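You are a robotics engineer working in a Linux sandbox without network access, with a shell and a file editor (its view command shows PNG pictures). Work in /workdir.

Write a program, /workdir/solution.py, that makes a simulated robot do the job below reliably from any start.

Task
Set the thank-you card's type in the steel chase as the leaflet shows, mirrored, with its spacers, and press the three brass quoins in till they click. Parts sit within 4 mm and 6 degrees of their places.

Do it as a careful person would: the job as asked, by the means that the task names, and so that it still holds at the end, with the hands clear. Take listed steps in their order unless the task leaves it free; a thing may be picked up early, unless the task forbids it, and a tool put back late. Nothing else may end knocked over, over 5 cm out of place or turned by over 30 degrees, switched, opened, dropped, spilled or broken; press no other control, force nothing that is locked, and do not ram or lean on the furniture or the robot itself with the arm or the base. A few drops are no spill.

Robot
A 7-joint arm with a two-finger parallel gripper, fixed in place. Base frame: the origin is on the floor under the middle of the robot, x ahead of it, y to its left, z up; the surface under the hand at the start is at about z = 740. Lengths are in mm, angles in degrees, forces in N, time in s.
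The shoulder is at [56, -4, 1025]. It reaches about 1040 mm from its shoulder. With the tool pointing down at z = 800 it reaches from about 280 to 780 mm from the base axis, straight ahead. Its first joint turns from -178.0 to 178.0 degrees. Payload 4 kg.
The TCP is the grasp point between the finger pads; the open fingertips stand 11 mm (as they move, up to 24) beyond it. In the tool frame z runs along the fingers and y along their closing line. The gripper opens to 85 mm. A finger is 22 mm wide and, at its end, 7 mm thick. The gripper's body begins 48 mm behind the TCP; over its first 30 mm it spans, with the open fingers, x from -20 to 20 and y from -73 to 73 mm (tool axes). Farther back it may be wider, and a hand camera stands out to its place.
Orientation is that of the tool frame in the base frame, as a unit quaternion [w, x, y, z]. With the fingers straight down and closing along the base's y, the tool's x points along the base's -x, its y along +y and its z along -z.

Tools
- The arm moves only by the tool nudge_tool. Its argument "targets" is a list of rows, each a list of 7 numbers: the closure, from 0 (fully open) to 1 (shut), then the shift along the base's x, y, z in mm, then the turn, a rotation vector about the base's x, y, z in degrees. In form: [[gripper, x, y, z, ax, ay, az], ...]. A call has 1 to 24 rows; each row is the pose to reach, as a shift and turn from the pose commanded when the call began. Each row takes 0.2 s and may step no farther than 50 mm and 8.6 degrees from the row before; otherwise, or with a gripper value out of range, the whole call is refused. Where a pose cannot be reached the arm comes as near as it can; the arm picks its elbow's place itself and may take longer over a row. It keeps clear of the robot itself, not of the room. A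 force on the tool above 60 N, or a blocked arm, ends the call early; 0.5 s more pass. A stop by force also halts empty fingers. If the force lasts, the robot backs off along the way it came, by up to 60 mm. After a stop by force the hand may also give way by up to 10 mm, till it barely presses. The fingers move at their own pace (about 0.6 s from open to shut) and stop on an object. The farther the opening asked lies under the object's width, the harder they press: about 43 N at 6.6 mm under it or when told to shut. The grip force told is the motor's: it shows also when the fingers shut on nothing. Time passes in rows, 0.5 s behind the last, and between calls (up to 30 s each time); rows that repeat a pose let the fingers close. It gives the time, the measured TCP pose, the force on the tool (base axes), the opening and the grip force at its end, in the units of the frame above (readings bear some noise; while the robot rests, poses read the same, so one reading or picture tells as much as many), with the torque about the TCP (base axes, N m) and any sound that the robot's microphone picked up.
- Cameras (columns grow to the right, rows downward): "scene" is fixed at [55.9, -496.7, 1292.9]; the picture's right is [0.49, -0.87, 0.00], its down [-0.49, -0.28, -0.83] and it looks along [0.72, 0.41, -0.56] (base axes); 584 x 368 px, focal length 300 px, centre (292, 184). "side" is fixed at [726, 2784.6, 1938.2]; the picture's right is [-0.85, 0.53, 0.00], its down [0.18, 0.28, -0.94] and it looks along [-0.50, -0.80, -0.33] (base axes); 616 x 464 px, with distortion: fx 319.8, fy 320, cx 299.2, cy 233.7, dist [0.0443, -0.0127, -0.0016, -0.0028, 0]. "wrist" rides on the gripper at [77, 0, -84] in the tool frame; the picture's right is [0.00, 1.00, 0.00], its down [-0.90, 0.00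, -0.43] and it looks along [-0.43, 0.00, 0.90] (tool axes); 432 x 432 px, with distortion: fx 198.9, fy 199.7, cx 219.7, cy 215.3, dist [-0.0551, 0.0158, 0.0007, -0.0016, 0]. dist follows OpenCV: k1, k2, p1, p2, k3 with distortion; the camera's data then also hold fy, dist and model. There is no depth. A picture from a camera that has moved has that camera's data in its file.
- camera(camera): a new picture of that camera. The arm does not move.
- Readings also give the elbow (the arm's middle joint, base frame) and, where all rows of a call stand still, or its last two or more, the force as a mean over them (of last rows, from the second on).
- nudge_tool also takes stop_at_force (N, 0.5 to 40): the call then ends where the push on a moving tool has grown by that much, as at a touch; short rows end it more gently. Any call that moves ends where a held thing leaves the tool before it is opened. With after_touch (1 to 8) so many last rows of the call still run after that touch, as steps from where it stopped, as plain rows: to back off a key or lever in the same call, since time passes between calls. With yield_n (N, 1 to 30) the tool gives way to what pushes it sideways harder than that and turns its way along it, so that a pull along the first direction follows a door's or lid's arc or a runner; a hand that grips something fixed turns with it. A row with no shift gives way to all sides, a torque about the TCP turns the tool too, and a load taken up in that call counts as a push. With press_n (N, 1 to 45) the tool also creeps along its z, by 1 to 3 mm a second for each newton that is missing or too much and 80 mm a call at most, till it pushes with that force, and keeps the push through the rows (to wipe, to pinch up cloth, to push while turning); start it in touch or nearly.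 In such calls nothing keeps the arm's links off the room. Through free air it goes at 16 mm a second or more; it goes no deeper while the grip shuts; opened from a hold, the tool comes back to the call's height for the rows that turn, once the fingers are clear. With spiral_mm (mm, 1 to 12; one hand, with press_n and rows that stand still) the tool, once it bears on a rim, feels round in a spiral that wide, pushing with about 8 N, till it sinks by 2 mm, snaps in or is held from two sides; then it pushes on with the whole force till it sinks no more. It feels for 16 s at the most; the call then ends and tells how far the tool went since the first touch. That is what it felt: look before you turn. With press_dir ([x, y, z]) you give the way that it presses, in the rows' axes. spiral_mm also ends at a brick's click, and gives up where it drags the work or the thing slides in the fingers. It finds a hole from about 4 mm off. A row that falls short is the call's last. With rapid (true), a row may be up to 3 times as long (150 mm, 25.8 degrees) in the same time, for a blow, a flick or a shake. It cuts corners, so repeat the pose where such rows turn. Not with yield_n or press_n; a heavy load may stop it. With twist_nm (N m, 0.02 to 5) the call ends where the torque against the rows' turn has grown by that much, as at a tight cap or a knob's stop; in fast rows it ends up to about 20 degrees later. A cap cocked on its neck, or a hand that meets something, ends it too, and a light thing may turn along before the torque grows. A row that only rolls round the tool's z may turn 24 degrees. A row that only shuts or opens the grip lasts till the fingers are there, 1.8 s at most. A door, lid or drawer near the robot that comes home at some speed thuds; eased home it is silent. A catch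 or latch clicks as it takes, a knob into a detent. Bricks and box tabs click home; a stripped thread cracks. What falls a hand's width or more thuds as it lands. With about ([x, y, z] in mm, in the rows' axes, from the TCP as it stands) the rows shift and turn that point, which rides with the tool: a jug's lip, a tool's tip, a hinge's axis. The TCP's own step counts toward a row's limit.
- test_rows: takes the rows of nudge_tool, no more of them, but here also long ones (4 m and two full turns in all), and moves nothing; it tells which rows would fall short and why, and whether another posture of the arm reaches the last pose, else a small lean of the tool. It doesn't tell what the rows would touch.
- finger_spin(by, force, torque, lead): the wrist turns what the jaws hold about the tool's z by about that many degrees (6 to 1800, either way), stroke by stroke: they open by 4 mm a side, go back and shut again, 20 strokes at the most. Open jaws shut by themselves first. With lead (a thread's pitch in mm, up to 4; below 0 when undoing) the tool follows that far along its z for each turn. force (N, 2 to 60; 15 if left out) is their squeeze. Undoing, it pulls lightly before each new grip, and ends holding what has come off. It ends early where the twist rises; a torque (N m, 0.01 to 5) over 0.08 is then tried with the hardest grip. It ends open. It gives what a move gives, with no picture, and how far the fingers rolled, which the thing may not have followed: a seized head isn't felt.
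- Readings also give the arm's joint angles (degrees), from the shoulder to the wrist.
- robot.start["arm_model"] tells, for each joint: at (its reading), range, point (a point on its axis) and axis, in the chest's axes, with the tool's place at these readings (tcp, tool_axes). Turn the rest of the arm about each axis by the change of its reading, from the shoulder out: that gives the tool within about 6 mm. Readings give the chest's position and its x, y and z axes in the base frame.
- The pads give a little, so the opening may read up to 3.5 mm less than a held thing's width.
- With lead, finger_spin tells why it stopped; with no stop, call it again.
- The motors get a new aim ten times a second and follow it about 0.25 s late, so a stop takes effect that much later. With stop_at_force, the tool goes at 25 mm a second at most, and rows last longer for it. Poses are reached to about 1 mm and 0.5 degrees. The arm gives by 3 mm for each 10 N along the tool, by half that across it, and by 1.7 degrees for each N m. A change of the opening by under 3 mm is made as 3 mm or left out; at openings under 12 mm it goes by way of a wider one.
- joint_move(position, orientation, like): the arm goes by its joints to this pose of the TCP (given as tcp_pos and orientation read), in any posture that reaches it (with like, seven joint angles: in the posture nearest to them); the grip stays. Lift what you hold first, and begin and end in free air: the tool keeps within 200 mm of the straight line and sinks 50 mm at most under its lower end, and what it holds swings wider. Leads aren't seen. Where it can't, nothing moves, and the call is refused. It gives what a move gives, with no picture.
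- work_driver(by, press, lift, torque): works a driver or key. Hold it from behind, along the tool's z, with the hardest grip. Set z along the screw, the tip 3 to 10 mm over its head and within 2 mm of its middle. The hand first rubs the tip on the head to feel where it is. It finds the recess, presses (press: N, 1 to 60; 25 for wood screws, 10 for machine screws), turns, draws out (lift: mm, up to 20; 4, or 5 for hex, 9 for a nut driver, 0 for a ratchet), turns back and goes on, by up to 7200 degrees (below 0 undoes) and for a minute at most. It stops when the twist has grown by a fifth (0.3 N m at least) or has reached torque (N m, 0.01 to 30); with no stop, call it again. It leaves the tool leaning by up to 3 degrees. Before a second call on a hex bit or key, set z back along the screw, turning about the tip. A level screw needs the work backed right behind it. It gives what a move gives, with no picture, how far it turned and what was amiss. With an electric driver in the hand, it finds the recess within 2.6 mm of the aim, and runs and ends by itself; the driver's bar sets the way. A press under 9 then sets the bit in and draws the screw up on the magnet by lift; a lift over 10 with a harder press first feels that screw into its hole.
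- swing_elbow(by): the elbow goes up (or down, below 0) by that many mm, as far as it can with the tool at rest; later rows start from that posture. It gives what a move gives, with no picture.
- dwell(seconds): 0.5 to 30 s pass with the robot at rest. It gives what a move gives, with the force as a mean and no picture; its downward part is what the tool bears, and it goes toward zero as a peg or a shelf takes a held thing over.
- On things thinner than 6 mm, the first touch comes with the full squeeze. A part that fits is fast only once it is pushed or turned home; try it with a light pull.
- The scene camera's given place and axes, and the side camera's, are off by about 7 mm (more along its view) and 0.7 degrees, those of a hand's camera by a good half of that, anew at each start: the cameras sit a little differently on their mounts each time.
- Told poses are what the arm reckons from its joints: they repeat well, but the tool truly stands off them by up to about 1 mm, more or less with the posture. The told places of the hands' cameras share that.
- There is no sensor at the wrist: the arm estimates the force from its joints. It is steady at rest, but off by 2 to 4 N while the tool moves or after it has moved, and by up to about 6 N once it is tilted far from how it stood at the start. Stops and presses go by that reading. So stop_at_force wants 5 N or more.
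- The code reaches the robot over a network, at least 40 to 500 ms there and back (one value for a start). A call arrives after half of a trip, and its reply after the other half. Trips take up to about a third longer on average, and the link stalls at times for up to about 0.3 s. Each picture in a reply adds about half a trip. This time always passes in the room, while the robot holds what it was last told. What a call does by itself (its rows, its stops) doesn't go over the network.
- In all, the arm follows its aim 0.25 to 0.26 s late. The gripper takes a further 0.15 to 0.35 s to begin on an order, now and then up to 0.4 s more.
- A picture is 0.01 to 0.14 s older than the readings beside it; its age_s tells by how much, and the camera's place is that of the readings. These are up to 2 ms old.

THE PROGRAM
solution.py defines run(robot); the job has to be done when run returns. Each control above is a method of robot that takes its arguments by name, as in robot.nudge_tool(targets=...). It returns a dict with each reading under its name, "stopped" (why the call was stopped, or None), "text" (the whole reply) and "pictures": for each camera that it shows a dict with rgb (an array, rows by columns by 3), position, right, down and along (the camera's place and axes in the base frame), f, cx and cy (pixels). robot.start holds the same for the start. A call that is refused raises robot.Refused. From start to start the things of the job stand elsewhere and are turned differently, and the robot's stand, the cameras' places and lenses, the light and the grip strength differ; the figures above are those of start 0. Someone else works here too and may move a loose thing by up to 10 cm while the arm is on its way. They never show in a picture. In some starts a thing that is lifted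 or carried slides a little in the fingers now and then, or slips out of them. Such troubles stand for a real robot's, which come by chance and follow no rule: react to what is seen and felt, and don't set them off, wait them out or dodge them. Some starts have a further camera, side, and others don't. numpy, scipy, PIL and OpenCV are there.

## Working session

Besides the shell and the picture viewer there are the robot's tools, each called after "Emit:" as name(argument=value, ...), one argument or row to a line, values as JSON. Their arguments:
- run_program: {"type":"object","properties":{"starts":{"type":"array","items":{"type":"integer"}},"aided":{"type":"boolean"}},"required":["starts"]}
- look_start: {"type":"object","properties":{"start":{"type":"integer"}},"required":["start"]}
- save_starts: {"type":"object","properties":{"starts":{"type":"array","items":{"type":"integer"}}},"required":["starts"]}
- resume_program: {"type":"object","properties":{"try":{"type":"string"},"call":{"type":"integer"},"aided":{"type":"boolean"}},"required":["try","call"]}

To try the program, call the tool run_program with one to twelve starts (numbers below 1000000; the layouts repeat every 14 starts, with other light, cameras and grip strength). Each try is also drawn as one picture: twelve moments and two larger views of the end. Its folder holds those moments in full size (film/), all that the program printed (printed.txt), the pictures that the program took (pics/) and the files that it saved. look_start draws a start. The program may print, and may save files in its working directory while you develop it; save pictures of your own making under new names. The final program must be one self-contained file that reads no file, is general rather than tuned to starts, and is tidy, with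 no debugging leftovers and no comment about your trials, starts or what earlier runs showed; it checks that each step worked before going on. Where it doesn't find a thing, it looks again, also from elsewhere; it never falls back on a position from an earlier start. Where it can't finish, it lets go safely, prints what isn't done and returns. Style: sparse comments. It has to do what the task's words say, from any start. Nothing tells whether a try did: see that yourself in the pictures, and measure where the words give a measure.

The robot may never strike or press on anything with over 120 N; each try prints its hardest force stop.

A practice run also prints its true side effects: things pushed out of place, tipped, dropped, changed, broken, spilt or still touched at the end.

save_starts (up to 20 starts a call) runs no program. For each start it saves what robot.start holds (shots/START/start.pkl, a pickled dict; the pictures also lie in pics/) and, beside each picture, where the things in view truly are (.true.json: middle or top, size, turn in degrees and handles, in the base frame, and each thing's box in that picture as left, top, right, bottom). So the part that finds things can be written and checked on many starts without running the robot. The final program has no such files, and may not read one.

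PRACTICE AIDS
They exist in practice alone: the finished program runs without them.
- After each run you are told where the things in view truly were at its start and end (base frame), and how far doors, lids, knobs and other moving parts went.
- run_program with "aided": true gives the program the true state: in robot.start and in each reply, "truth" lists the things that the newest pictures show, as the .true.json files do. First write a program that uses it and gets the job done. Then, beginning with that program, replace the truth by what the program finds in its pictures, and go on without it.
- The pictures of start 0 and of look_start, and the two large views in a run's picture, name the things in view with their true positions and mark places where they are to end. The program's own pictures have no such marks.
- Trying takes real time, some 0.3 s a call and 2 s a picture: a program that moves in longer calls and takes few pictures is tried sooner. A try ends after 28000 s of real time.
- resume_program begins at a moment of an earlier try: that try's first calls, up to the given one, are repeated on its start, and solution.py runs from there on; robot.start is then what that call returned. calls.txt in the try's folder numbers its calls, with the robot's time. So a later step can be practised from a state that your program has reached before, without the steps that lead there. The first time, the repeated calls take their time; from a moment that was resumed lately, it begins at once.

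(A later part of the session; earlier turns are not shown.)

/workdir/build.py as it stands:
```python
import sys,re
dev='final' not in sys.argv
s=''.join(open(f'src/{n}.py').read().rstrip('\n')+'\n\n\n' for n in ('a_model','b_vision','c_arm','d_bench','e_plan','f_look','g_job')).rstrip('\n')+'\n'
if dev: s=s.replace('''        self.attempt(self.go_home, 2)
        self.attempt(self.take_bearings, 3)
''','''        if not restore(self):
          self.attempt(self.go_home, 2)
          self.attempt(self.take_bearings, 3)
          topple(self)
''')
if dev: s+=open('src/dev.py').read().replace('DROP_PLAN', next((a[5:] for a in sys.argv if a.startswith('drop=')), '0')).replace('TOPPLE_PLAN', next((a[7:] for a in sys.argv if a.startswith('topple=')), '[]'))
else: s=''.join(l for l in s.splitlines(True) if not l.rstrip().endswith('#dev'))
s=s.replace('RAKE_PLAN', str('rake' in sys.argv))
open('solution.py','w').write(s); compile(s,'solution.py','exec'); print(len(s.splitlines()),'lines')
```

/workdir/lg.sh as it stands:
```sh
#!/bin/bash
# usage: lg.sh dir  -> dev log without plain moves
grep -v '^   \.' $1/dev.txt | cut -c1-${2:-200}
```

View /workdir/runs/027_start39/film.png

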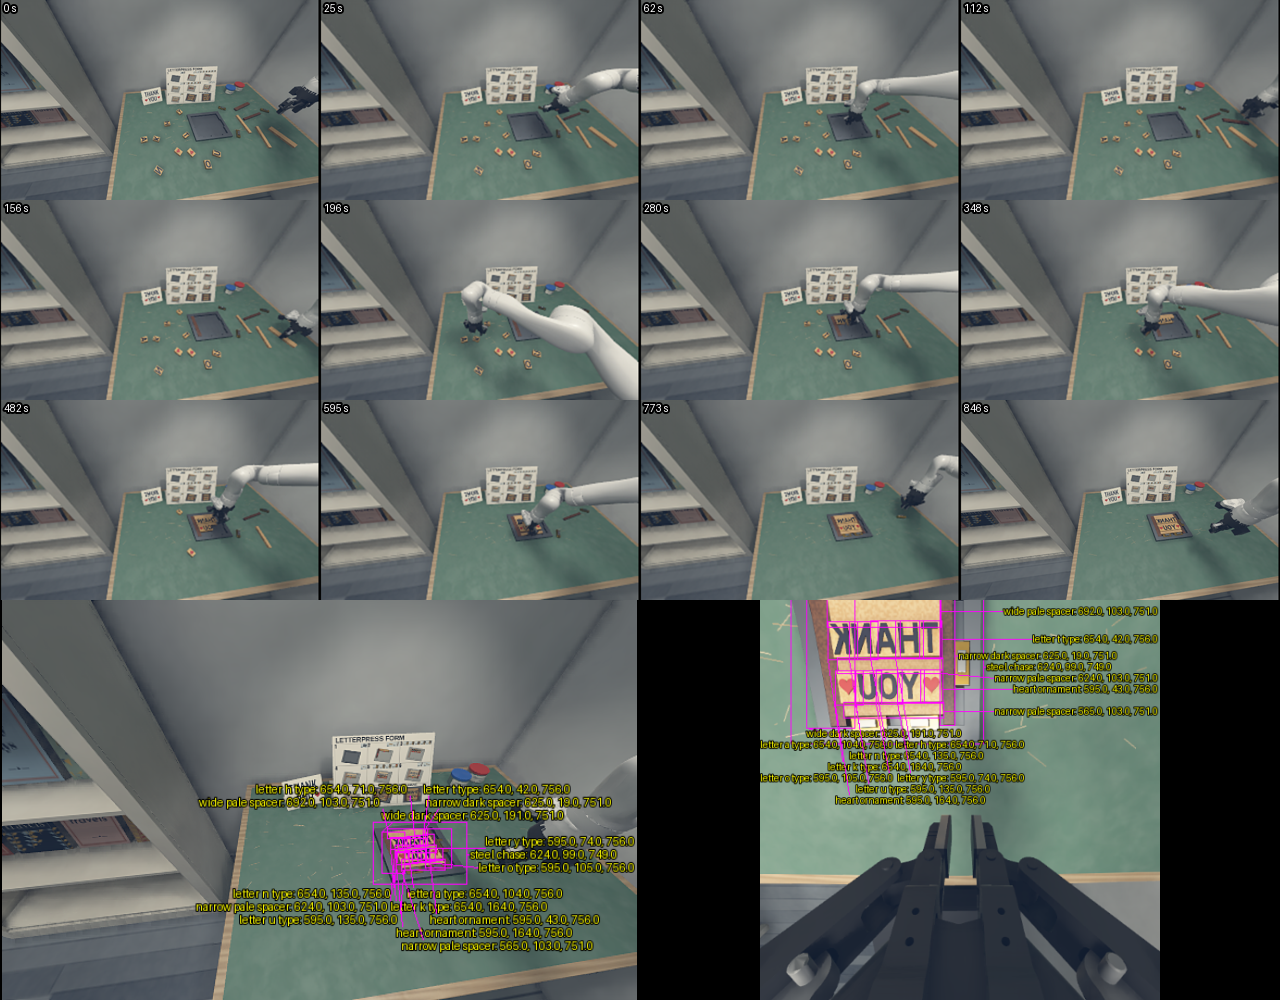

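Emit:
run_program(
  starts=[47,48,49,50,51,52,53,54,55,56,57,58],
)

```text
start 47: the program ran to its end; ended at 774 s after 487 calls; force stops 0; side effects: none; picture: runs/028_start47/film.png
truly, at the start (base frame, mm): steel chase middle [636.0, 14.0, 749.0], turned -84.0 degrees; wide dark spacer middle [618.0, -292.0, 747.0], turned 1.0 degrees; narrow dark spacer middle [695.0, -237.0, 747.0], turned -171.0 degrees; wide pale spacer middle [570.0, -485.0, 747.0], turned -165.0 degrees; letter t type middle [721.0, 204.0, 752.0], turned 44.0 degrees; letter h type middle [621.0, 419.0, 752.0], turned 137.0 degrees; letter a type middle [582.0, 303.0, 752.0], turned 23.0 degrees; letter n type middle [448.0, 28.0, 752.0], turned -33.0 degrees; letter k type middle [725.0, 270.0, 752.0], turned -142.0 degrees; narrow pale spacer middle [385.0, -28.0, 747.0], turned -82.0 degrees; heart ornament middle [372.0, 205.0, 752.0], turned 13.0 degrees; letter y type middle [684.0, 349.0, 752.0], turned -8.0 degrees; letter o type middle [627.0, 208.0, 752.0], turned -176.0 degrees; letter u type middle [440.0, 93.0, 752.0], turned 87.0 degrees; heart ornament middle [357.0, 369.0, 752.0], turned -101.0 degrees; narrow pale spacer middle [493.0, -362.0, 747.0], turned -24.0 degrees
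truly, at the end (base frame, mm): steel chase middle [636.0, 14.0, 749.0], turned -84.0 degrees; wide dark spacer middle [628.0, 106.0, 751.0], turned 6.0 degrees; narrow dark spacer middle [644.0, -65.0, 751.0], turned -174.0 degrees; wide pale spacer middle [703.0, 25.0, 751.0], turned 96.0 degrees; letter t type middle [671.0, -41.0, 756.0], turned -84.0 degrees; letter h type middle [668.0, -11.0, 756.0], turned 96.0 degrees; letter a type middle [665.0, 21.0, 756.0], turned -85.0 degrees; letter n type middle [662.0, 53.0, 756.0], turned -84.0 degrees; letter k type middle [659.0, 82.0, 756.0], turned -84.0 degrees; narrow pale spacer middle [636.0, 18.0, 751.0], turned -84.0 degrees; heart ornament middle [600.0, 76.0, 756.0], turned -84.0 degrees; letter y type middle [609.0, -14.0, 756.0], turned -85.0 degrees; letter o type middle [606.0, 17.0, 756.0], turned 96.0 degrees; letter u type middle [603.0, 47.0, 756.0], turned -84.0 degrees; heart ornament middle [612.0, -45.0, 756.0], turned -85.0 degrees; narrow pale spacer middle [577.0, 12.0, 751.0], turned -84.0 degrees
setback 99.9 the arm stopped: stopped in row 6: the force on the tool changed by as much as was asked; 
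The form is set and its three quoins have clicked.

start 48: the program ran to its end; ended at 745 s after 477 calls; force stops 0; side effects: none; picture: runs/028_start48/film.png
truly, at the start (base frame, mm): steel chase middle [627.0, -146.0, 749.0], turned -90.0 degrees; wide dark spacer middle [790.0, -485.0, 747.0], turned -175.0 degrees; narrow dark spacer middle [413.0, -326.0, 747.0], turned -20.0 degrees; wide pale spacer middle [757.0, -606.0, 747.0], turned -11.0 degrees; letter t type middle [709.0, 266.0, 752.0], turned -29.0 degrees; letter h type middle [526.0, 155.0, 752.0], turned -147.0 degrees; letter a type middle [665.0, 141.0, 752.0], turned -172.0 degrees; letter n type middle [525.0, 228.0, 752.0], turned -16.0 degrees; letter k type middle [522.0, 63.0, 752.0], turned 10.0 degrees; narrow pale spacer middle [640.0, -349.0, 747.0], turned -164.0 degrees; heart ornament middle [374.0, -61.0, 752.0], turned -61.0 degrees; letter y type middle [678.0, 53.0, 752.0], turned -114.0 degrees; letter o type middle [602.0, 196.0, 752.0], turned -19.0 degrees; letter u type middle [610.0, 352.0, 752.0], turned -172.0 degrees; heart ornament middle [766.0, 19.0, 752.0], turned 171.0 degrees; narrow pale spacer middle [551.0, -543.0, 747.0], turned 5.0 degrees
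truly, at the end (base frame, mm): steel chase middle [627.0, -146.0, 749.0], turned -90.0 degrees; wide dark spacer middle [628.0, -54.0, 751.0], turned 180.0 degrees; narrow dark spacer middle [628.0, -225.0, 751.0], turned 0.0 degrees; wide pale spacer middle [694.0, -142.0, 751.0], turned -90.0 degrees; letter t type middle [656.0, -203.0, 756.0], turned -90.0 degrees; letter h type middle [656.0, -174.0, 756.0], turned 90.0 degrees; letter a type middle [656.0, -141.0, 756.0], turned -90.0 degrees; letter n type middle [656.0, -110.0, 756.0], turned -90.0 degrees; letter k type middle [656.0, -80.0, 756.0], turned -90.0 degrees; narrow pale spacer middle [627.0, -141.0, 751.0], turned 90.0 degrees; heart ornament middle [597.0, -80.0, 756.0], turned -90.0 degrees; letter y type middle [597.0, -171.0, 756.0], turned -90.0 degrees; letter o type middle [597.0, -139.0, 756.0], turned -90.0 degrees; letter u type middle [597.0, -109.0, 756.0], turned -90.0 degrees; heart ornament middle [597.0, -202.0, 756.0], turned -90.0 degrees; narrow pale spacer middle [568.0, -141.0, 751.0], turned -90.0 degrees
The form is set and its three quoins have clicked.

start 49: the program ran to its end; ended at 860 s after 546 calls; force stops 0; side effects: none; picture: runs/028_start49/film.png
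truly, at the start (base frame, mm): steel chase middle [550.0, -62.0, 749.0], turned -171.0 degrees; wide dark spacer middle [639.0, -346.0, 747.0], turned -4.0 degrees; narrow dark spacer middle [606.0, -252.0, 747.0], turned 0.0 degrees; wide pale spacer middle [656.0, -566.0, 747.0], turned -107.0 degrees; letter t type middle [438.0, 412.0, 752.0], turned -67.0 degrees; letter h type middle [743.0, 392.0, 752.0], turned -12.0 degrees; letter a type middle [576.0, 193.0, 752.0], turned -158.0 degrees; letter n type middle [482.0, 259.0, 752.0], turned -175.0 degrees; letter k type middle [735.0, -144.0, 752.0], turned 148.0 degrees; narrow pale spacer middle [612.0, -292.0, 747.0], turned -1.0 degrees; heart ornament middle [769.0, 146.0, 752.0], turned 0.0 degrees; letter y type middle [781.0, 59.0, 752.0], turned -12.0 degrees; letter o type middle [585.0, 385.0, 752.0], turned 166.0 degrees; letter u type middle [494.0, 129.0, 752.0], turned 34.0 degrees; heart ornament middle [664.0, 157.0, 752.0], turned -54.0 degrees; narrow pale spacer middle [646.0, -412.0, 747.0], turned 17.0 degrees
truly, at the end (base frame, mm): steel chase middle [550.0, -62.0, 749.0], turned -171.0 degrees; wide dark spacer middle [641.0, -49.0, 751.0], turned -81.0 degrees; narrow dark spacer middle [472.0, -76.0, 751.0], turned -81.0 degrees; wide pale spacer middle [565.0, -128.0, 751.0], turned 9.0 degrees; letter t type middle [499.0, -100.0, 756.0], turned -171.0 degrees; letter h type middle [527.0, -96.0, 756.0], turned 9.0 degrees; letter a type middle [559.0, -91.0, 756.0], turned -171.0 degrees; letter n type middle [590.0, -86.0, 756.0], turned -171.0 degrees; letter k type middle [619.0, -82.0, 756.0], turned -171.0 degrees; narrow pale spacer middle [554.0, -62.0, 751.0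], turned 9.0 degrees; heart ornament middle [490.0, -42.0, 756.0], turned -171.0 degrees; letter y type middle [521.0, -37.0, 756.0], turned -171.0 degrees; letter o type middle [552.0, -32.0, 756.0], turned -171.0 degrees; letter u type middle [581.0, -28.0, 756.0], turned -171.0 degrees; heart ornament middle [610.0, -23.0, 756.0], turned -171.0 degrees; narrow pale spacer middle [545.0, -3.0, 751.0], turned 9.0 degrees
setback 106.1 the arm stopped: stopped in row 6: the force on the tool changed by as much as was asked; 
setback 172.5 the wide pale spacer slipped out
setback 461.9 the O slipped out
setback 593.8 the narrow pale spacer slipped out
setback 622.7 the narrow pale spacer slipped out
The form is set and its three quoins have clicked.

start 50: the program ran to its end; ended at 846 s after 496 calls; force stops 0; side effects: none; picture: runs/028_start50/film.png
truly, at the start (base frame, mm): steel chase middle [510.0, -46.0, 749.0], turned -91.0 degrees; wide dark spacer middle [692.0, -333.0, 747.0], turned 3.0 degrees; narrow dark spacer middle [730.0, -150.0, 747.0], turned 42.0 degrees; wide pale spacer middle [650.0, -603.0, 747.0], turned -9.0 degrees; letter t type middle [576.0, 343.0, 752.0], turned -177.0 degrees; letter h type middle [361.0, 242.0, 752.0], turned -148.0 degrees; letter a type middle [682.0, 144.0, 752.0], turned 129.0 degrees; letter n type middle [676.0, 254.0, 752.0], turned 118.0 degrees; letter k type middle [507.0, 313.0, 752.0], turned 91.0 degrees; narrow pale spacer middle [774.0, -543.0, 747.0], turned -76.0 degrees; heart ornament middle [780.0, 149.0, 752.0], turned -32.0 degrees; letter y type middle [702.0, -38.0, 752.0], turned 66.0 degrees; letter o type middle [788.0, 61.0, 752.0], turned 178.0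 degrees; letter u type middle [392.0, 144.0, 752.0], turned -134.0 degrees; heart ornament middle [593.0, 168.0, 752.0], turned -156.0 degrees; narrow pale spacer middle [522.0, -432.0, 747.0], turned -40.0 degrees
truly, at the end (base frame, mm): steel chase middle [510.0, -46.0, 749.0], turned -91.0 degrees; wide dark spacer middle [512.0, 46.0, 751.0], turned -1.0 degrees; narrow dark spacer middle [510.0, -125.0, 751.0], turned -1.0 degrees; wide pale spacer middle [577.0, -42.0, 751.0], turned -91.0 degrees; letter t type middle [539.0, -103.0, 756.0], turned -91.0 degrees; letter h type middle [539.0, -74.0, 756.0], turned 89.0 degrees; letter a type middle [539.0, -41.0, 756.0], turned -91.0 degrees; letter n type middle [540.0, -10.0, 756.0], turned -91.0 degrees; letter k type middle [540.0, 19.0, 756.0], turned -91.0 degrees; narrow pale spacer middle [451.0, -41.0, 751.0], turned -91.0 degrees; heart ornament middle [480.0, -101.0, 756.0], turned -90.0 degrees; letter y type middle [480.0, -71.0, 756.0], turned -90.0 degrees; letter o type middle [480.0, -39.0, 756.0], turned 90.0 degrees; letter u type middle [481.0, -9.0, 756.0], turned -91.0 degrees; heart ornament middle [481.0, 20.0, 756.0], turned -91.0 degrees; narrow pale spacer middle [510.0, -41.0, 751.0], turned -91.0 degrees
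setback 329.7 the T slipped out
setback 614.2 the narrow pale spacer slipped out
The form is set and its three quoins have clicked.

start 51: the program ran to its end; ended at 855 s after 504 calls; force stops 0; side effects: none; picture: runs/028_start51/film.png
truly, at the start (base frame, mm): steel chase middle [446.0, 41.0, 749.0], turned 3.0 degrees; wide dark spacer middle [829.0, -314.0, 747.0], turned 93.0 degrees; narrow dark spacer middle [664.0, -103.0, 747.0], turned 84.0 degrees; wide pale spacer middle [545.0, -536.0, 747.0], turned 131.0 degrees; letter t type middle [639.0, 394.0, 752.0], turned -76.0 degrees; letter h type middle [392.0, 400.0, 752.0], turned 142.0 degrees; letter a type middle [788.0, 319.0, 752.0], turned 122.0 degrees; letter n type middle [628.0, 139.0, 752.0], turned 53.0 degrees; letter k type middle [687.0, 306.0, 752.0], turned 62.0 degrees; narrow pale spacer middle [539.0, -278.0, 747.0], turned -2.0 degrees; heart ornament middle [528.0, 398.0, 752.0], turned -96.0 degrees; letter y type middle [793.0, 22.0, 752.0], turned -95.0 degrees; letter o type middle [540.0, 219.0, 752.0], turned 32.0 degrees; letter u type middle [515.0, 535.0, 752.0], turned 9.0 degrees; heart ornament middle [710.0, 166.0, 752.0], turned -166.0 degrees; narrow pale spacer middle [482.0, -218.0, 747.0], turned 17.0 degrees
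truly, at the end (base frame, mm): steel chase middle [446.0, 41.0, 749.0], turned 3.0 degrees; wide dark spacer middle [354.0, 37.0, 751.0], turned -87.0 degrees; narrow dark spacer middle [525.0, 45.0, 751.0], turned -87.0 degrees; wide pale spacer middle [438.0, 108.0, 751.0], turned -177.0 degrees; letter t type middle [501.0, 73.0, 756.0], turned 2.0 degrees; letter h type middle [472.0, 71.0, 756.0], turned -177.0 degrees; letter a type middle [440.0, 70.0, 756.0], turned 3.0 degrees; letter n type middle [408.0, 68.0, 756.0], turned 3.0 degrees; letter k type middle [379.0, 67.0, 756.0], turned 3.0 degrees; narrow pale spacer middle [441.0, 40.0, 751.0], turned 3.0 degrees; heart ornament middle [382.0, 8.0, 756.0], turned 3.0 degrees; letter y type middle [473.0, 12.0, 756.0], turned 2.0 degrees; letter o type middle [441.0, 11.0, 756.0], turned 2.0 degrees; letter u type middle [411.0, 9.0, 756.0], turned 3.0 degrees; heart ornament middle [503.0, 13.0, 756.0], turned 3.0 degrees; narrow pale spacer middle [444.0, -19.0, 751.0], turned 2.0 degrees
setback 548.8 the heart slipped out
setback 785.1 the fingers missed the quoin
The form is set and its three quoins have clicked.

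start 52: the program ran to its end; ended at 1064 s after 537 calls; force stops 0; side effects: none; picture: runs/028_start52/film.png
truly, at the start (base frame, mm): steel chase middle [638.0, -164.0, 749.0], turned -87.0 degrees; wide dark spacer middle [541.0, -492.0, 747.0], turned -175.0 degrees; narrow dark spacer middle [627.0, -337.0, 747.0], turned -169.0 degrees; wide pale spacer middle [705.0, -536.0, 747.0], turned 65.0 degrees; letter t type middle [526.0, 291.0, 752.0], turned -33.0 degrees; letter h type middle [707.0, 93.0, 752.0], turned -170.0 degrees; letter a type middle [642.0, 23.0, 752.0], turned 118.0 degrees; letter n type middle [509.0, 89.0, 752.0], turned 31.0 degrees; letter k type middle [418.0, -189.0, 752.0], turned 159.0 degrees; narrow pale spacer middle [432.0, -375.0, 747.0], turned 156.0 degrees; heart ornament middle [620.0, 247.0, 752.0], turned -162.0 degrees; letter y type middle [488.0, 181.0, 752.0], turned -40.0 degrees; letter o type middle [397.0, -90.0, 752.0], turned 58.0 degrees; letter u type middle [764.0, 23.0, 752.0], turned 42.0 degrees; heart ornament middle [561.0, 159.0, 752.0], turned -152.0 degrees; narrow pale spacer middle [796.0, -515.0, 747.0], turned 100.0 degrees
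truly, at the end (base frame, mm): steel chase middle [638.0, -164.0, 749.0], turned -87.0 degrees; wide dark spacer middle [633.0, -72.0, 751.0], turned -177.0 degrees; narrow dark spacer middle [644.0, -243.0, 751.0], turned -177.0 degrees; wide pale spacer middle [705.0, -156.0, 751.0], turned 93.0 degrees; letter t type middle [671.0, -219.0, 756.0], turned -87.0 degrees; letter h type middle [669.0, -190.0, 756.0], turned 93.0 degrees; letter a type middle [667.0, -158.0, 756.0], turned -87.0 degrees; letter n type middle [665.0, -126.0, 756.0], turned -87.0 degrees; letter k type middle [664.0, -97.0, 756.0], turned -87.0 degrees; narrow pale spacer middle [638.0, -160.0, 751.0], turned 93.0 degrees; heart ornament middle [612.0, -222.0, 756.0], turned -87.0 degrees; letter y type middle [610.0, -191.0, 756.0], turned -87.0 degrees; letter o type middle [608.0, -159.0, 756.0], turned -87.0 degrees; letter u type middle [606.0, -129.0, 756.0], turned -87.0 degrees; heart ornament middle [605.0, -101.0, 756.0], turned -87.0 degrees; narrow pale spacer middle [579.0, -163.0, 751.0], turned 93.0 degrees
setback 227.7 the fingers missed the K
setback 284.4 the N slipped out
setback 590.6 the Y slipped out
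setback 678.9 the narrow pale spacer slipped out
setback 913.6 the quoin slipped out
setback 941.2 the quoin slipped out
The form is set and its three quoins have clicked.

start 53: the program ran to its end; ended at 842 s after 465 calls; force stops 0; side effects: none; picture: runs/028_start53/film.png
truly, at the start (base frame, mm): steel chase middle [624.0, 99.0, 749.0], turned -90.0 degrees; wide dark spacer middle [761.0, -263.0, 747.0], turned 108.0 degrees; narrow dark spacer middle [656.0, -275.0, 747.0], turned -77.0 degrees; wide pale spacer middle [477.0, -353.0, 747.0], turned -160.0 degrees; letter t type middle [563.0, 281.0, 752.0], turned -151.0 degrees; letter h type middle [669.0, 391.0, 752.0], turned -179.0 degrees; letter a type middle [568.0, 561.0, 752.0], turned -174.0 degrees; letter n type middle [382.0, 487.0, 752.0], turned 141.0 degrees; letter k type middle [563.0, 481.0, 752.0], turned 154.0 degrees; narrow pale spacer middle [602.0, -163.0, 747.0], turned 1.0 degrees; heart ornament middle [451.0, 282.0, 752.0], turned 123.0 degrees; letter y type middle [765.0, 276.0, 752.0], turned -60.0 degrees; letter o type middle [378.0, 211.0, 752.0], turned -95.0 degrees; letter u type middle [426.0, 134.0, 752.0], turned -27.0 degrees; heart ornament middle [466.0, 357.0, 752.0], turned -47.0 degrees; narrow pale spacer middle [493.0, -228.0, 747.0], turned -11.0 degrees
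truly, at the end (base frame, mm): steel chase middle [624.0, 99.0, 749.0], turned -90.0 degrees; wide dark spacer middle [625.0, 191.0, 751.0], turned 180.0 degrees; narrow dark spacer middle [625.0, 19.0, 751.0], turned 0.0 degrees; wide pale spacer middle [692.0, 103.0, 751.0], turned -90.0 degrees; letter t type middle [654.0, 42.0, 756.0], turned -90.0 degrees; letter h type middle [654.0, 71.0, 756.0], turned -90.0 degrees; letter a type middle [654.0, 104.0, 756.0], turned -90.0 degrees; letter n type middle [654.0, 135.0, 756.0], turned 90.0 degrees; letter k type middle [654.0, 164.0, 756.0], turned -90.0 degrees; narrow pale spacer middle [624.0, 103.0, 751.0], turned 90.0 degrees; heart ornament middle [594.0, 43.0, 756.0], turned -90.0 degrees; letter y type middle [595.0, 74.0, 756.0], turned -90.0 degrees; letter o type middle [595.0, 105.0, 756.0], turned 90.0 degrees; letter u type middle [595.0, 135.0, 756.0], turned -90.0 degrees; heart ornament middle [595.0, 164.0, 756.0], turned -90.0 degrees; narrow pale spacer middle [565.0, 103.0, 751.0], turned 90.0 degrees
The form is set and its three quoins have clicked.

start 54: the program ran to its end; ended at 819 s after 520 calls; force stops 0; side effects: none; picture: runs/028_start54/film.png
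truly, at the start (base frame, mm): steel chase middle [624.0, -101.0, 749.0], turned -90.0 degrees; wide dark spacer middle [634.0, -414.0, 747.0], turned 86.0 degrees; narrow dark spacer middle [682.0, -298.0, 747.0], turned -179.0 degrees; wide pale spacer middle [725.0, -412.0, 747.0], turned 92.0 degrees; letter t type middle [573.0, 185.0, 752.0], turned 74.0 degrees; letter h type middle [745.0, 192.0, 752.0], turned 160.0 degrees; letter a type middle [683.0, 99.0, 752.0], turned -40.0 degrees; letter n type middle [575.0, 88.0, 752.0], turned -30.0 degrees; letter k type middle [651.0, 350.0, 752.0], turned -74.0 degrees; narrow pale spacer middle [441.0, -78.0, 747.0], turned -120.0 degrees; heart ornament middle [406.0, 60.0, 752.0], turned 61.0 degrees; letter y type middle [748.0, 70.0, 752.0], turned -173.0 degrees; letter o type middle [556.0, 300.0, 752.0], turned 107.0 degrees; letter u type middle [468.0, 327.0, 752.0], turned 107.0 degrees; heart ornament middle [331.0, 16.0, 752.0], turned 115.0 degrees; narrow pale spacer middle [500.0, -327.0, 747.0], turned -25.0 degrees
truly, at the end (base frame, mm): steel chase middle [624.0, -101.0, 749.0], turned -90.0 degrees; wide dark spacer middle [625.0, -9.0, 751.0], turned 180.0 degrees; narrow dark spacer middle [625.0, -181.0, 751.0], turned 180.0 degrees; wide pale spacer middle [692.0, -97.0, 751.0], turned 90.0 degrees; letter t type middle [654.0, -159.0, 756.0], turned -90.0 degrees; letter h type middle [654.0, -129.0, 756.0], turned 90.0 degrees; letter a type middle [654.0, -97.0, 756.0], turned -90.0 degrees; letter n type middle [654.0, -65.0, 756.0], turned -90.0 degrees; letter k type middle [654.0, -36.0, 756.0], turned -90.0 degrees; narrow pale spacer middle [565.0, -97.0, 751.0],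 turned -90.0 degrees; heart ornament middle [595.0, -158.0, 756.0], turned -90.0 degrees; letter y type middle [595.0, -126.0, 756.0], turned -90.0 degrees; letter o type middle [595.0, -95.0, 756.0], turned 90.0 degrees; letter u type middle [595.0, -65.0, 756.0], turned -90.0 degrees; heart ornament middle [595.0, -36.0, 756.0], turned -90.0 degrees; narrow pale spacer middle [624.0, -97.0, 751.0], turned -90.0 degrees
setback 139.2 the wide pale spacer slipped out
setback 597.7 the quoin slipped out
The form is set and its three quoins have clicked.

start 55: the program ran to its end; ended at 794 s after 470 calls; force stops 0; side effects: none; picture: runs/028_start55/film.png
truly, at the start (base frame, mm): steel chase middle [482.0, -56.0, 749.0], turned -177.0 degrees; wide dark spacer middle [838.0, -442.0, 747.0], turned 112.0 degrees; narrow dark spacer middle [574.0, -245.0, 747.0], turned 5.0 degrees; wide pale spacer middle [663.0, -449.0, 747.0], turned 61.0 degrees; letter t type middle [712.0, 227.0, 752.0], turned -87.0 degrees; letter h type middle [571.0, 314.0, 752.0], turned -61.0 degrees; letter a type middle [730.0, 339.0, 752.0], turned 163.0 degrees; letter n type middle [540.0, 452.0, 752.0], turned -108.0 degrees; letter k type middle [780.0, 94.0, 752.0], turned 150.0 degrees; narrow pale spacer middle [381.0, -232.0, 747.0], turned 10.0 degrees; heart ornament middle [577.0, 382.0, 752.0], turned 163.0 degrees; letter y type middle [691.0, 164.0, 752.0], turned -29.0 degrees; letter o type middle [532.0, 106.0, 752.0], turned 2.0 degrees; letter u type middle [620.0, 236.0, 752.0], turned 84.0 degrees; heart ornament middle [791.0, 275.0, 752.0], turned 162.0 degrees; narrow pale spacer middle [503.0, -446.0, 747.0], turned -109.0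 degrees
truly, at the end (base frame, mm): steel chase middle [482.0, -56.0, 749.0], turned -177.0 degrees; wide dark spacer middle [574.0, -51.0, 751.0], turned 93.0 degrees; narrow dark spacer middle [402.0, -62.0, 751.0], turned -87.0 degrees; wide pale spacer middle [490.0, -123.0, 751.0], turned -177.0 degrees; letter t type middle [426.0, -89.0, 756.0], turned -177.0 degrees; letter h type middle [456.0, -87.0, 756.0], turned 3.0 degrees; letter a type middle [488.0, -85.0, 756.0], turned -177.0 degrees; letter n type middle [520.0, -83.0, 756.0], turned -177.0 degrees; letter k type middle [549.0, -82.0, 756.0], turned -177.0 degrees; narrow pale spacer middle [486.0, -56.0, 751.0], turned 3.0 degrees; heart ornament middle [545.0, -23.0, 756.0], turned -177.0 degrees; letter y type middle [455.0, -28.0, 756.0], turned -176.0 degrees; letter o type middle [486.0, -26.0, 756.0], turned 3.0 degrees; letter u type middle [516.0, -25.0, 756.0], turned -177.0 degrees; heart ornament middle [424.0, -30.0, 756.0], turned -177.0 degrees; narrow pale spacer middle [482.0, 3.0, 751.0], turned 3.0 degrees
The form is set and its three quoins have clicked.

start 56: the program ran to its end; ended at 959 s after 526 calls; force stops 0; side effects: none; picture: runs/028_start56/film.png
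truly, at the start (base frame, mm): steel chase middle [446.0, 36.0, 749.0], turned -40.0 degrees; wide dark spacer middle [750.0, -139.0, 747.0], turned 110.0 degrees; narrow dark spacer middle [592.0, -192.0, 747.0], turned 4.0 degrees; wide pale spacer middle [548.0, -510.0, 747.0], turned -32.0 degrees; letter t type middle [560.0, 488.0, 752.0], turned -46.0 degrees; letter h type middle [625.0, 246.0, 752.0], turned -108.0 degrees; letter a type middle [696.0, 74.0, 752.0], turned -14.0 degrees; letter n type middle [620.0, 375.0, 752.0], turned -11.0 degrees; letter k type middle [762.0, 80.0, 752.0], turned 93.0 degrees; narrow pale spacer middle [608.0, -272.0, 747.0], turned 4.0 degrees; heart ornament middle [472.0, 318.0, 752.0], turned 144.0 degrees; letter y type middle [659.0, -96.0, 752.0], turned 155.0 degrees; letter o type middle [750.0, 171.0, 752.0], turned -109.0 degrees; letter u type middle [784.0, 379.0, 752.0], turned -134.0 degrees; heart ornament middle [732.0, 280.0, 752.0], turned 90.0 degrees; narrow pale spacer middle [553.0, -356.0, 747.0], turned -22.0 degrees
truly, at the end (base frame, mm): steel chase middle [446.0, 36.0, 749.0], turned -40.0 degrees; wide dark spacer middle [377.0, 96.0, 751.0], turned -130.0 degrees; narrow dark spacer middle [507.0, -15.0, 751.0], turned 50.0 degrees; wide pale spacer middle [487.0, 90.0, 751.0], turned -40.0 degrees; letter t type middle [509.0, 21.0, 756.0], turned -40.0 degrees; letter h type middle [487.0, 40.0, 756.0], turned 140.0 degrees; letter a type middle [462.0, 61.0, 756.0], turned -40.0 degrees; letter n type middle [438.0, 82.0, 756.0], turned -40.0 degrees; letter k type middle [416.0, 101.0, 756.0], turned -40.0 degrees; narrow pale spacer middle [443.0, 39.0, 751.0], turned -40.0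 degrees; heart ornament middle [378.0, 56.0, 756.0], turned -40.0 degrees; letter y type middle [446.0, -3.0, 756.0], turned -40.0 degrees; letter o type middle [422.0, 17.0, 756.0], turned 140.0 degrees; letter u type middle [400.0, 37.0, 756.0], turned -40.0 degrees; heart ornament middle [470.0, -23.0, 756.0], turned -40.0 degrees; narrow pale spacer middle [405.0, -6.0, 751.0], turned -40.0 degrees
setback 295.1 the fingers missed the A
setback 481.7 the U slipped out
setback 832.5 the quoin slipped out
setback 889.5 the quoin slipped out
The form is set and its three quoins have clicked.

start 57: the program ran to its end; ended at 921 s after 473 calls; force stops 0; side effects: none; picture: runs/028_start57/film.png
truly, at the start (base frame, mm): steel chase middle [624.0, -101.0, 749.0], turned -90.0 degrees; wide dark spacer middle [582.0, -426.0, 747.0], turned -180.0 degrees; narrow dark spacer middle [580.0, -281.0, 747.0], turned -175.0 degrees; wide pale spacer middle [937.0, -336.0, 747.0], turned -175.0 degrees; letter t type middle [579.0, 225.0, 752.0], turned -48.0 degrees; letter h type middle [467.0, 203.0, 752.0], turned -81.0 degrees; letter a type middle [432.0, 74.0, 752.0], turned -20.0 degrees; letter n type middle [469.0, -83.0, 752.0], turned 165.0 degrees; letter k type middle [643.0, 92.0, 752.0], turned 131.0 degrees; narrow pale spacer middle [504.0, -348.0, 747.0], turned 12.0 degrees; heart ornament middle [560.0, 115.0, 752.0], turned -46.0 degrees; letter y type middle [779.0, 80.0, 752.0], turned 154.0 degrees; letter o type middle [786.0, -35.0, 752.0], turned -127.0 degrees; letter u type middle [644.0, 311.0, 752.0], turned -89.0 degrees; heart ornament middle [448.0, -15.0, 752.0], turned -172.0 degrees; narrow pale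 spacer middle [687.0, -555.0, 747.0], turned 166.0 degrees
truly, at the end (base frame, mm): steel chase middle [624.0, -101.0, 749.0], turned -90.0 degrees; wide dark spacer middle [625.0, -9.0, 751.0], turned 180.0 degrees; narrow dark spacer middle [625.0, -181.0, 751.0], turned -180.0 degrees; wide pale spacer middle [692.0, -97.0, 751.0], turned 90.0 degrees; letter t type middle [653.0, -158.0, 756.0], turned -90.0 degrees; letter h type middle [654.0, -129.0, 756.0], turned -90.0 degrees; letter a type middle [654.0, -96.0, 756.0], turned -90.0 degrees; letter n type middle [654.0, -65.0, 756.0], turned 90.0 degrees; letter k type middle [654.0, -36.0, 756.0], turned -90.0 degrees; narrow pale spacer middle [624.0, -97.0, 751.0], turned -90.0 degrees; heart ornament middle [595.0, -36.0, 756.0], turned -90.0 degrees; letter y type middle [594.0, -126.0, 756.0], turned -90.0 degrees; letter o type middle [594.0, -95.0, 756.0], turned 90.0 degrees; letter u type middle [595.0, -65.0, 756.0], turned -90.0 degrees; heart ornament middle [594.0, -157.0, 756.0], turned -90.0 degrees; narrow pale spacer middle [565.0, -97.0, 751.0], turned 90.0 degrees
The form is set and its three quoins have clicked.

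start 58: the program ran to its end; ended at 883 s after 477 calls; force stops 0; side effects: none; picture: runs/028_start58/film.png
truly, at the start (base frame, mm): steel chase middle [473.0, -94.0, 749.0], turned -5.0 degrees; wide dark spacer middle [868.0, -348.0, 747.0], turned -94.0 degrees; narrow dark spacer middle [719.0, -168.0, 747.0], turned 22.0 degrees; wide pale spacer middle [450.0, -371.0, 747.0], turned -171.0 degrees; letter t type middle [678.0, 115.0, 752.0], turned 89.0 degrees; letter h type middle [484.0, 381.0, 752.0], turned -137.0 degrees; letter a type middle [776.0, -6.0, 752.0], turned -173.0 degrees; letter n type middle [797.0, 362.0, 752.0], turned 178.0 degrees; letter k type middle [650.0, 348.0, 752.0], turned 105.0 degrees; narrow pale spacer middle [514.0, -267.0, 747.0], turned 15.0 degrees; heart ornament middle [633.0, 468.0, 752.0], turned 144.0 degrees; letter y type middle [552.0, 321.0, 752.0], turned -170.0 degrees; letter o type middle [608.0, 237.0, 752.0], turned -170.0 degrees; letter u type middle [482.0, 237.0, 752.0], turned 23.0 degrees; heart ornament middle [655.0, -67.0, 752.0], turned -130.0 degrees; narrow pale spacer middle [561.0, -473.0, 747.0], turned -17.0 degrees
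truly, at the end (base frame, mm): steel chase middle [473.0, -94.0, 749.0], turned -5.0 degrees; wide dark spacer middle [381.0, -84.0, 751.0], turned -95.0 degrees; narrow dark spacer middle [552.0, -100.0, 751.0], turned -95.0 degrees; wide pale spacer middle [474.0, -26.0, 751.0], turned 175.0 degrees; letter t type middle [533.0, -69.0, 756.0], turned -5.0 degrees; letter h type middle [503.0, -67.0, 756.0], turned 175.0 degrees; letter a type middle [471.0, -64.0, 756.0], turned -5.0 degrees; letter n type middle [439.0, -61.0, 756.0], turned 175.0 degrees; letter k type middle [410.0, -58.0, 756.0], turned -5.0 degrees; narrow pale spacer middle [468.0, -93.0, 751.0], turned -5.0 degrees; heart ornament middle [527.0, -128.0, 756.0], turned -5.0 degrees; letter y type middle [496.0, -125.0, 756.0], turned -5.0 degrees; letter o type middle [464.0, -123.0, 756.0], turned 175.0 degrees; letter u type middle [434.0, -120.0, 756.0], turned -5.0 degrees; heart ornament middle [405.0, -117.0, 756.0], turned -5.0 degrees; narrow pale spacer middle [463.0, -152.0, 751.0], turned -5.0 degrees
setback 742.7 the fingers missed the quoin
The form is set and its three quoins have clicked.
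```

```bash
cd /workdir && for r in 026_start45 028_start47 028_start49; do echo "## $r"; grep -m1 -B9 -A3 "SETBACK" runs/$r/dev.txt | cut -c1-260; ./lg.sh runs/$r 150 | grep -m1 -A14 SETBACK; done
```

```text
## 026_start45
   . checkpoint ck0 72
===== wide dark spacer 72
grasp wide dark spacer [579.18 -301.48] 169.17 tilt 0 score 0.99 exact True cost 4.41 tilt 0 roll 19.31 skew 0 w 25 open 39 room 38.42
   . 103.1 9  [579.2 -301.5 843.5] err [-0.7 1.1 0.2] 0.37 F [-0.5 -0.3 0.2] w 38.8 0.1 j [-16 52 31 68 -27 67 37] 
   . pic [-0.52 1.17 0.39] [0.37 0.08 0.15]
   refit wide dark spacer [-0.49 0.23] 0.04 1 0.92 1
grasp wide dark spacer [579.64 -301.8] 169.21 tilt 0 score 0.93 exact True cost 4.29 tilt 0 roll 19.36 skew 0 w 25 open 39 room 38.93
   . 105.5 3  [579.6 -301.8 791] err [-0.9 0.1 -0.4] 0.41 F [-0.9 0.4 0.2] w 38.8 0 j [-16 56 29 71 -28 61 38] 
   . 107.5 6 {'stop_at_force': 7} [579.6 -301.8 768.5] err [-0.8 -0.6 8.9] 0.36 F [-0.6 -0.5 0.8] w 38.8 0 j [-17 57 29 71 -28 59 38] stopped in row 6: the force on the tool changed by as much as was asked; the commanded pose now lies on the row's line, as far
SETBACK 107.5 the arm stopped: stopped in row 6: the force on the tool changed by as much as was asked; the commanded pose now lies on the row's line, as far along as the tool got 
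   . 109.9 5  [578.8 -302.4 822.4] err [0.2 0.1 -1] 0.11 F [-0.8 0.6 1.6] w 38.8 0 j [-16 54 30 69 -26 64 37] 
   . 111.7 5  [508.5 -260.5 853.2] err [-0.1 0.9 -1.1] 0.26 F [-2.2 0.9 -0.7] w 14 0.1 j [-8 35 32 106 -35 33 31] 
   . pic [0.39 1 -0.47] [-0.16 0.05 0.05]
SETBACK 107.5 the arm stopped: stopped in row 6: the force on the tool changed by as much as was asked; the commanded pose now lies on the row's line,
examine [ 580. -302.] 18 ['quoin(775,-261,37;0.94)', 'narrow pale s(590,-399,8;1.00)', 'wide dark spa(670,-303,169;1.00)', 'narrow pale s(607,-215,9;1
grasp wide dark spacer [669.68 -302.53] 168.89 tilt 0 score 1 exact True cost 4.69 tilt 0 roll 15.28 skew 0 w 25 open 39 room 45.08
   refit wide dark spacer [-0.1 0.11] 0.06 1 0.98 1
grasp wide dark spacer [669.75 -302.67] 168.95 tilt 0 score 0.98 exact True cost 4.29 tilt 0 roll 15.35 skew 0 w 25 open 39 room 44.98
closed 25 24.8
gripped [0.2 -0.14] -0 1
   follow [-0.18 0.35] 0 0.69
part at [4.24 0.39 11.99] [-0.07 -0.28 -0.13] F [1.44 1.05 0.1]
part at [-0.13 0.01 12.09] [-0.15 -0.36 -0.13] F [4.34 1.15 1.1]
   follow [0.61 -0.12] -0.05 0.94
   measure wide dark spacer 0 0 [-0.2 -0.22 0] 0.21 1
touch -0.44 [-1 0.3 2]
===== wide pale spacer 149.8
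grasp wide pale spacer [771.36 -399.48] 33.32 tilt 0 score 1 exact False cost 48.02 tilt 35 roll 47.85 skew -15 w 34 open 62.75 room 70.08
## 028_start47
   . checkpoint ck0 66.2
===== wide dark spacer 66.2
grasp wide dark spacer [618.12 -292.35] 1.31 tilt 0 score 1 exact True cost 7.21 tilt 0 roll 28.96 skew 0 w 25 open 33 room 4.62
   . 95.6 9  [618.1 -292.4 843.4] err [-0.4 -0.2 -0.8] 0.13 F [0.6 -0.7 0.3] w 33.1 0.1 j [-32 54 -10 58 8 68 24] 
   . pic [0.14 -0.73 0.61] [0 0.01 0.1]
   refit wide dark spacer [0.12 -0.51] -0.1 1 1 1
grasp wide dark spacer [618.26 -292.86] 1.21 tilt 0 score 1 exact True cost 5.8 tilt 0 roll 28.89 skew 0 w 25 open 33 room 5.32
   . 97.7 3  [618.3 -292.9 790.9] err [-0.1 0.4 -0.1] 0.2 F [-0.2 -1.2 1.1] w 33.1 0.1 j [-32 58 -9 61 9 62 24] 
   . 99.9 6 {'stop_at_force': 7} [618.3 -292.9 768.4] err [0.3 0.2 3.7] 0.05 F [0.2 -0.9 2.2] w 33.1 0.1 j [-32 59 -9 62 9 60 24] stopped in row 6: the force on the tool changed by as much as was asked; the commanded pose now lies on the row's line, as far alo
SETBACK 99.9 the arm stopped: stopped in row 6: the force on the tool changed by as much as was asked; the commanded pose now lies on the row's line, as far along as the tool got 
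   . 101.6 5  [618.6 -292.7 817.1] err [-0.8 0.2 0.1] 0.11 F [-0.6 -1 0.8] w 33.1 0 j [-32 56 -9 60 8 65 24] 
   . 103.5 6  [545.4 -254.7 853.1] err [-1 0.3 -0.2] 0.26 F [0.3 -0.4 -0.6] w 13.9 0.1 j [-29 35 -2 99 2 31 -2] 
   . pic [-0.63 -0.57 0.71] [0.09 0.01 -0.18]
SETBACK 99.9 the arm stopped: stopped in row 6: the force on the tool changed by as much as was asked; the commanded pose now lies on the row's line, 
examine [ 618. -293.] 17 ['wide pale spa(570,-486,15;1.00)', 'quoin(737,-399,26;0.96)', 'narrow pale s(492,-362,156;1.00)', 'narrow dark s(695,-237,9;
examine [ 678. -329.] 18 ['quoin(845,-307,107;0.92)', 'quoin(776,-487,46;0.93)', 'narrow pale s(492,-362,156;1.00)', 'wide pale spa(570,-486,15;1.00)'
grasp wide dark spacer [699.7 -332.63] 179.76 tilt 0 score 1 exact False cost 26.7 tilt 0 roll 28.36 skew 0 w 25 open 39 room 44.52
   refit wide dark spacer [-0.12 0.24] -0.06 1 0.99 1
grasp wide dark spacer [699.81 -332.87] 179.7 tilt 0 score 0.99 exact False cost 26.18 tilt 0 roll 28.31 skew 0 w 25 open 39 room 44.58
closed 25 25.2
laid [614.07 -318.86 747.5] 0.3
grasp wide dark spacer [614.07 -318.86] 150.14 tilt 0 score 0.8 exact True cost 0.25 tilt 0 roll 0.06 skew 0 w 25 open 39 room 27.07
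   refit wide dark spacer [-0.63 0.32] -0.06 1 1 1
grasp wide dark spacer [614.46 -319.45] 150.09 tilt 0 score 1 exact True cost 0.25 tilt 0 roll 0.04 skew 0 w 25 open 39 room 27.93
closed 25 24.7
gripped [-0.11 0.39] -0.1 1
   follow [0.33 0.28] -0.04 0.95
part at [3.69 0.13 12.03] [-0.26 0.09 0.03] F [-0.21 -0.08 0.1]
## 028_start49
   . checkpoint ck0 69.1
===== wide dark spacer 69.1
grasp wide dark spacer [639.65 -345.67] 176.29 tilt 0 score 0.99 exact True cost 3.87 tilt 0 roll 27.1 skew 0 w 25 open 39 room 12.99
   . 100.7 9  [639.7 -345.7 843.5] err [0.7 1.1 0.8] 0.2 F [-0.2 1.4 2.3] w 39.2 0.1 j [-27 61 12 42 -10 77 32] 
   . pic [0.38 1.44 1.25] [-0.1 0.05 0.05]
   refit wide dark spacer [0.08 0.08] -0.01 1 1 1
grasp wide dark spacer [639.56 -345.75] 176.28 tilt 0 score 1 exact True cost 3.82 tilt 0 roll 27.1 skew 0 w 25 open 39 room 13.06
   . 104.2 3  [639.6 -345.7 791] err [-0.4 -0.3 -0.8] 0.24 F [1.2 0.6 2.4] w 39.2 0.1 j [-27 64 11 46 -10 70 32] 
   . 106.1 6 {'stop_at_force': 7} [639.6 -345.7 768.5] err [0.3 -1.2 8.8] 0.37 F [0.4 0.7 2] w 39.2 0.1 j [-27 65 11 47 -10 69 32] stopped in row 6: the force on the tool changed by as much as was asked; the commanded pose now lies on the row's line, as far al
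SETBACK 106.1 the arm stopped: stopped in row 6: the force on the tool changed by as much as was asked; the commanded pose now lies on the row's line, as far along as the tool got 
   . 107.7 5  [639.9 -346.9 822.3] err [-0.8 0.4 0.3] 0.41 F [-1.5 2.2 3.1] w 39.2 0.1 j [-27 62 11 44 -10 74 32] 
   . 109.6 6  [568.9 -303.6 853.2] err [-0.1 1.2 -0.2] 0.35 F [-1 1.1 4.4] w 14.4 0 j [-22 40 15 90 -17 37 14] 
   . pic [-1.28 0.94 0.38] [0.23 0.01 -0.07]
SETBACK 106.1 the arm stopped: stopped in row 6: the force on the tool changed by as much as was asked; the commanded pose now lies on the row's line,
examine [ 640. -346.] 18 ['quoin(803,-370,41;0.97)', 'narrow dark s(607,-251,0;1.00)', 'narrow pale s(646,-411,17;1.00)', 'wide dark spa(565,-369,178;
grasp wide dark spacer [564.87 -369.43] 177.59 tilt 0 score 0.82 exact True cost 4.35 tilt 0 roll 33.79 skew 0 w 25 open 39 room 21.65
   refit wide dark spacer [-0.14 -0.41] -0.07 1 1 1
grasp wide dark spacer [565.02 -369.03] 177.52 tilt 0 score 1 exact True cost 3.82 tilt 0 roll 33.69 skew 0 w 25 open 39 room 21.57
closed 25 24.8
gripped [0.09 0.03] 0.04 1
   follow [-0.03 -0.38] -0.04 0.98
part at [4.33 0.58 10.79] [-0.11 -0.14 0.01] F [1.36 0.9 3]
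part at [0.16 0.42 10.69] [-0.11 -0.14 0.1] F [3.73 0.53 3.2]
   follow [-0.17 0.26] 0.01 0.99
   measure wide dark spacer 0 0 [0.15 -0.21 0] -0.1 1
touch -0.44 [-1.7 0.9 3.8]
===== wide pale spacer 143.8
grasp wide pale spacer [655.88 -565.29] 73.59 tilt 0 score 1 exact False cost 46.81 tilt 35 roll -48.13 skew 15 w 34 open 62.75 room 100
```

```bash
cd /workdir && mkdir -p src_v3 && cp src/*.py src_v3/ && python3 build.py drop=0.15
```

```text
2140 lines
```

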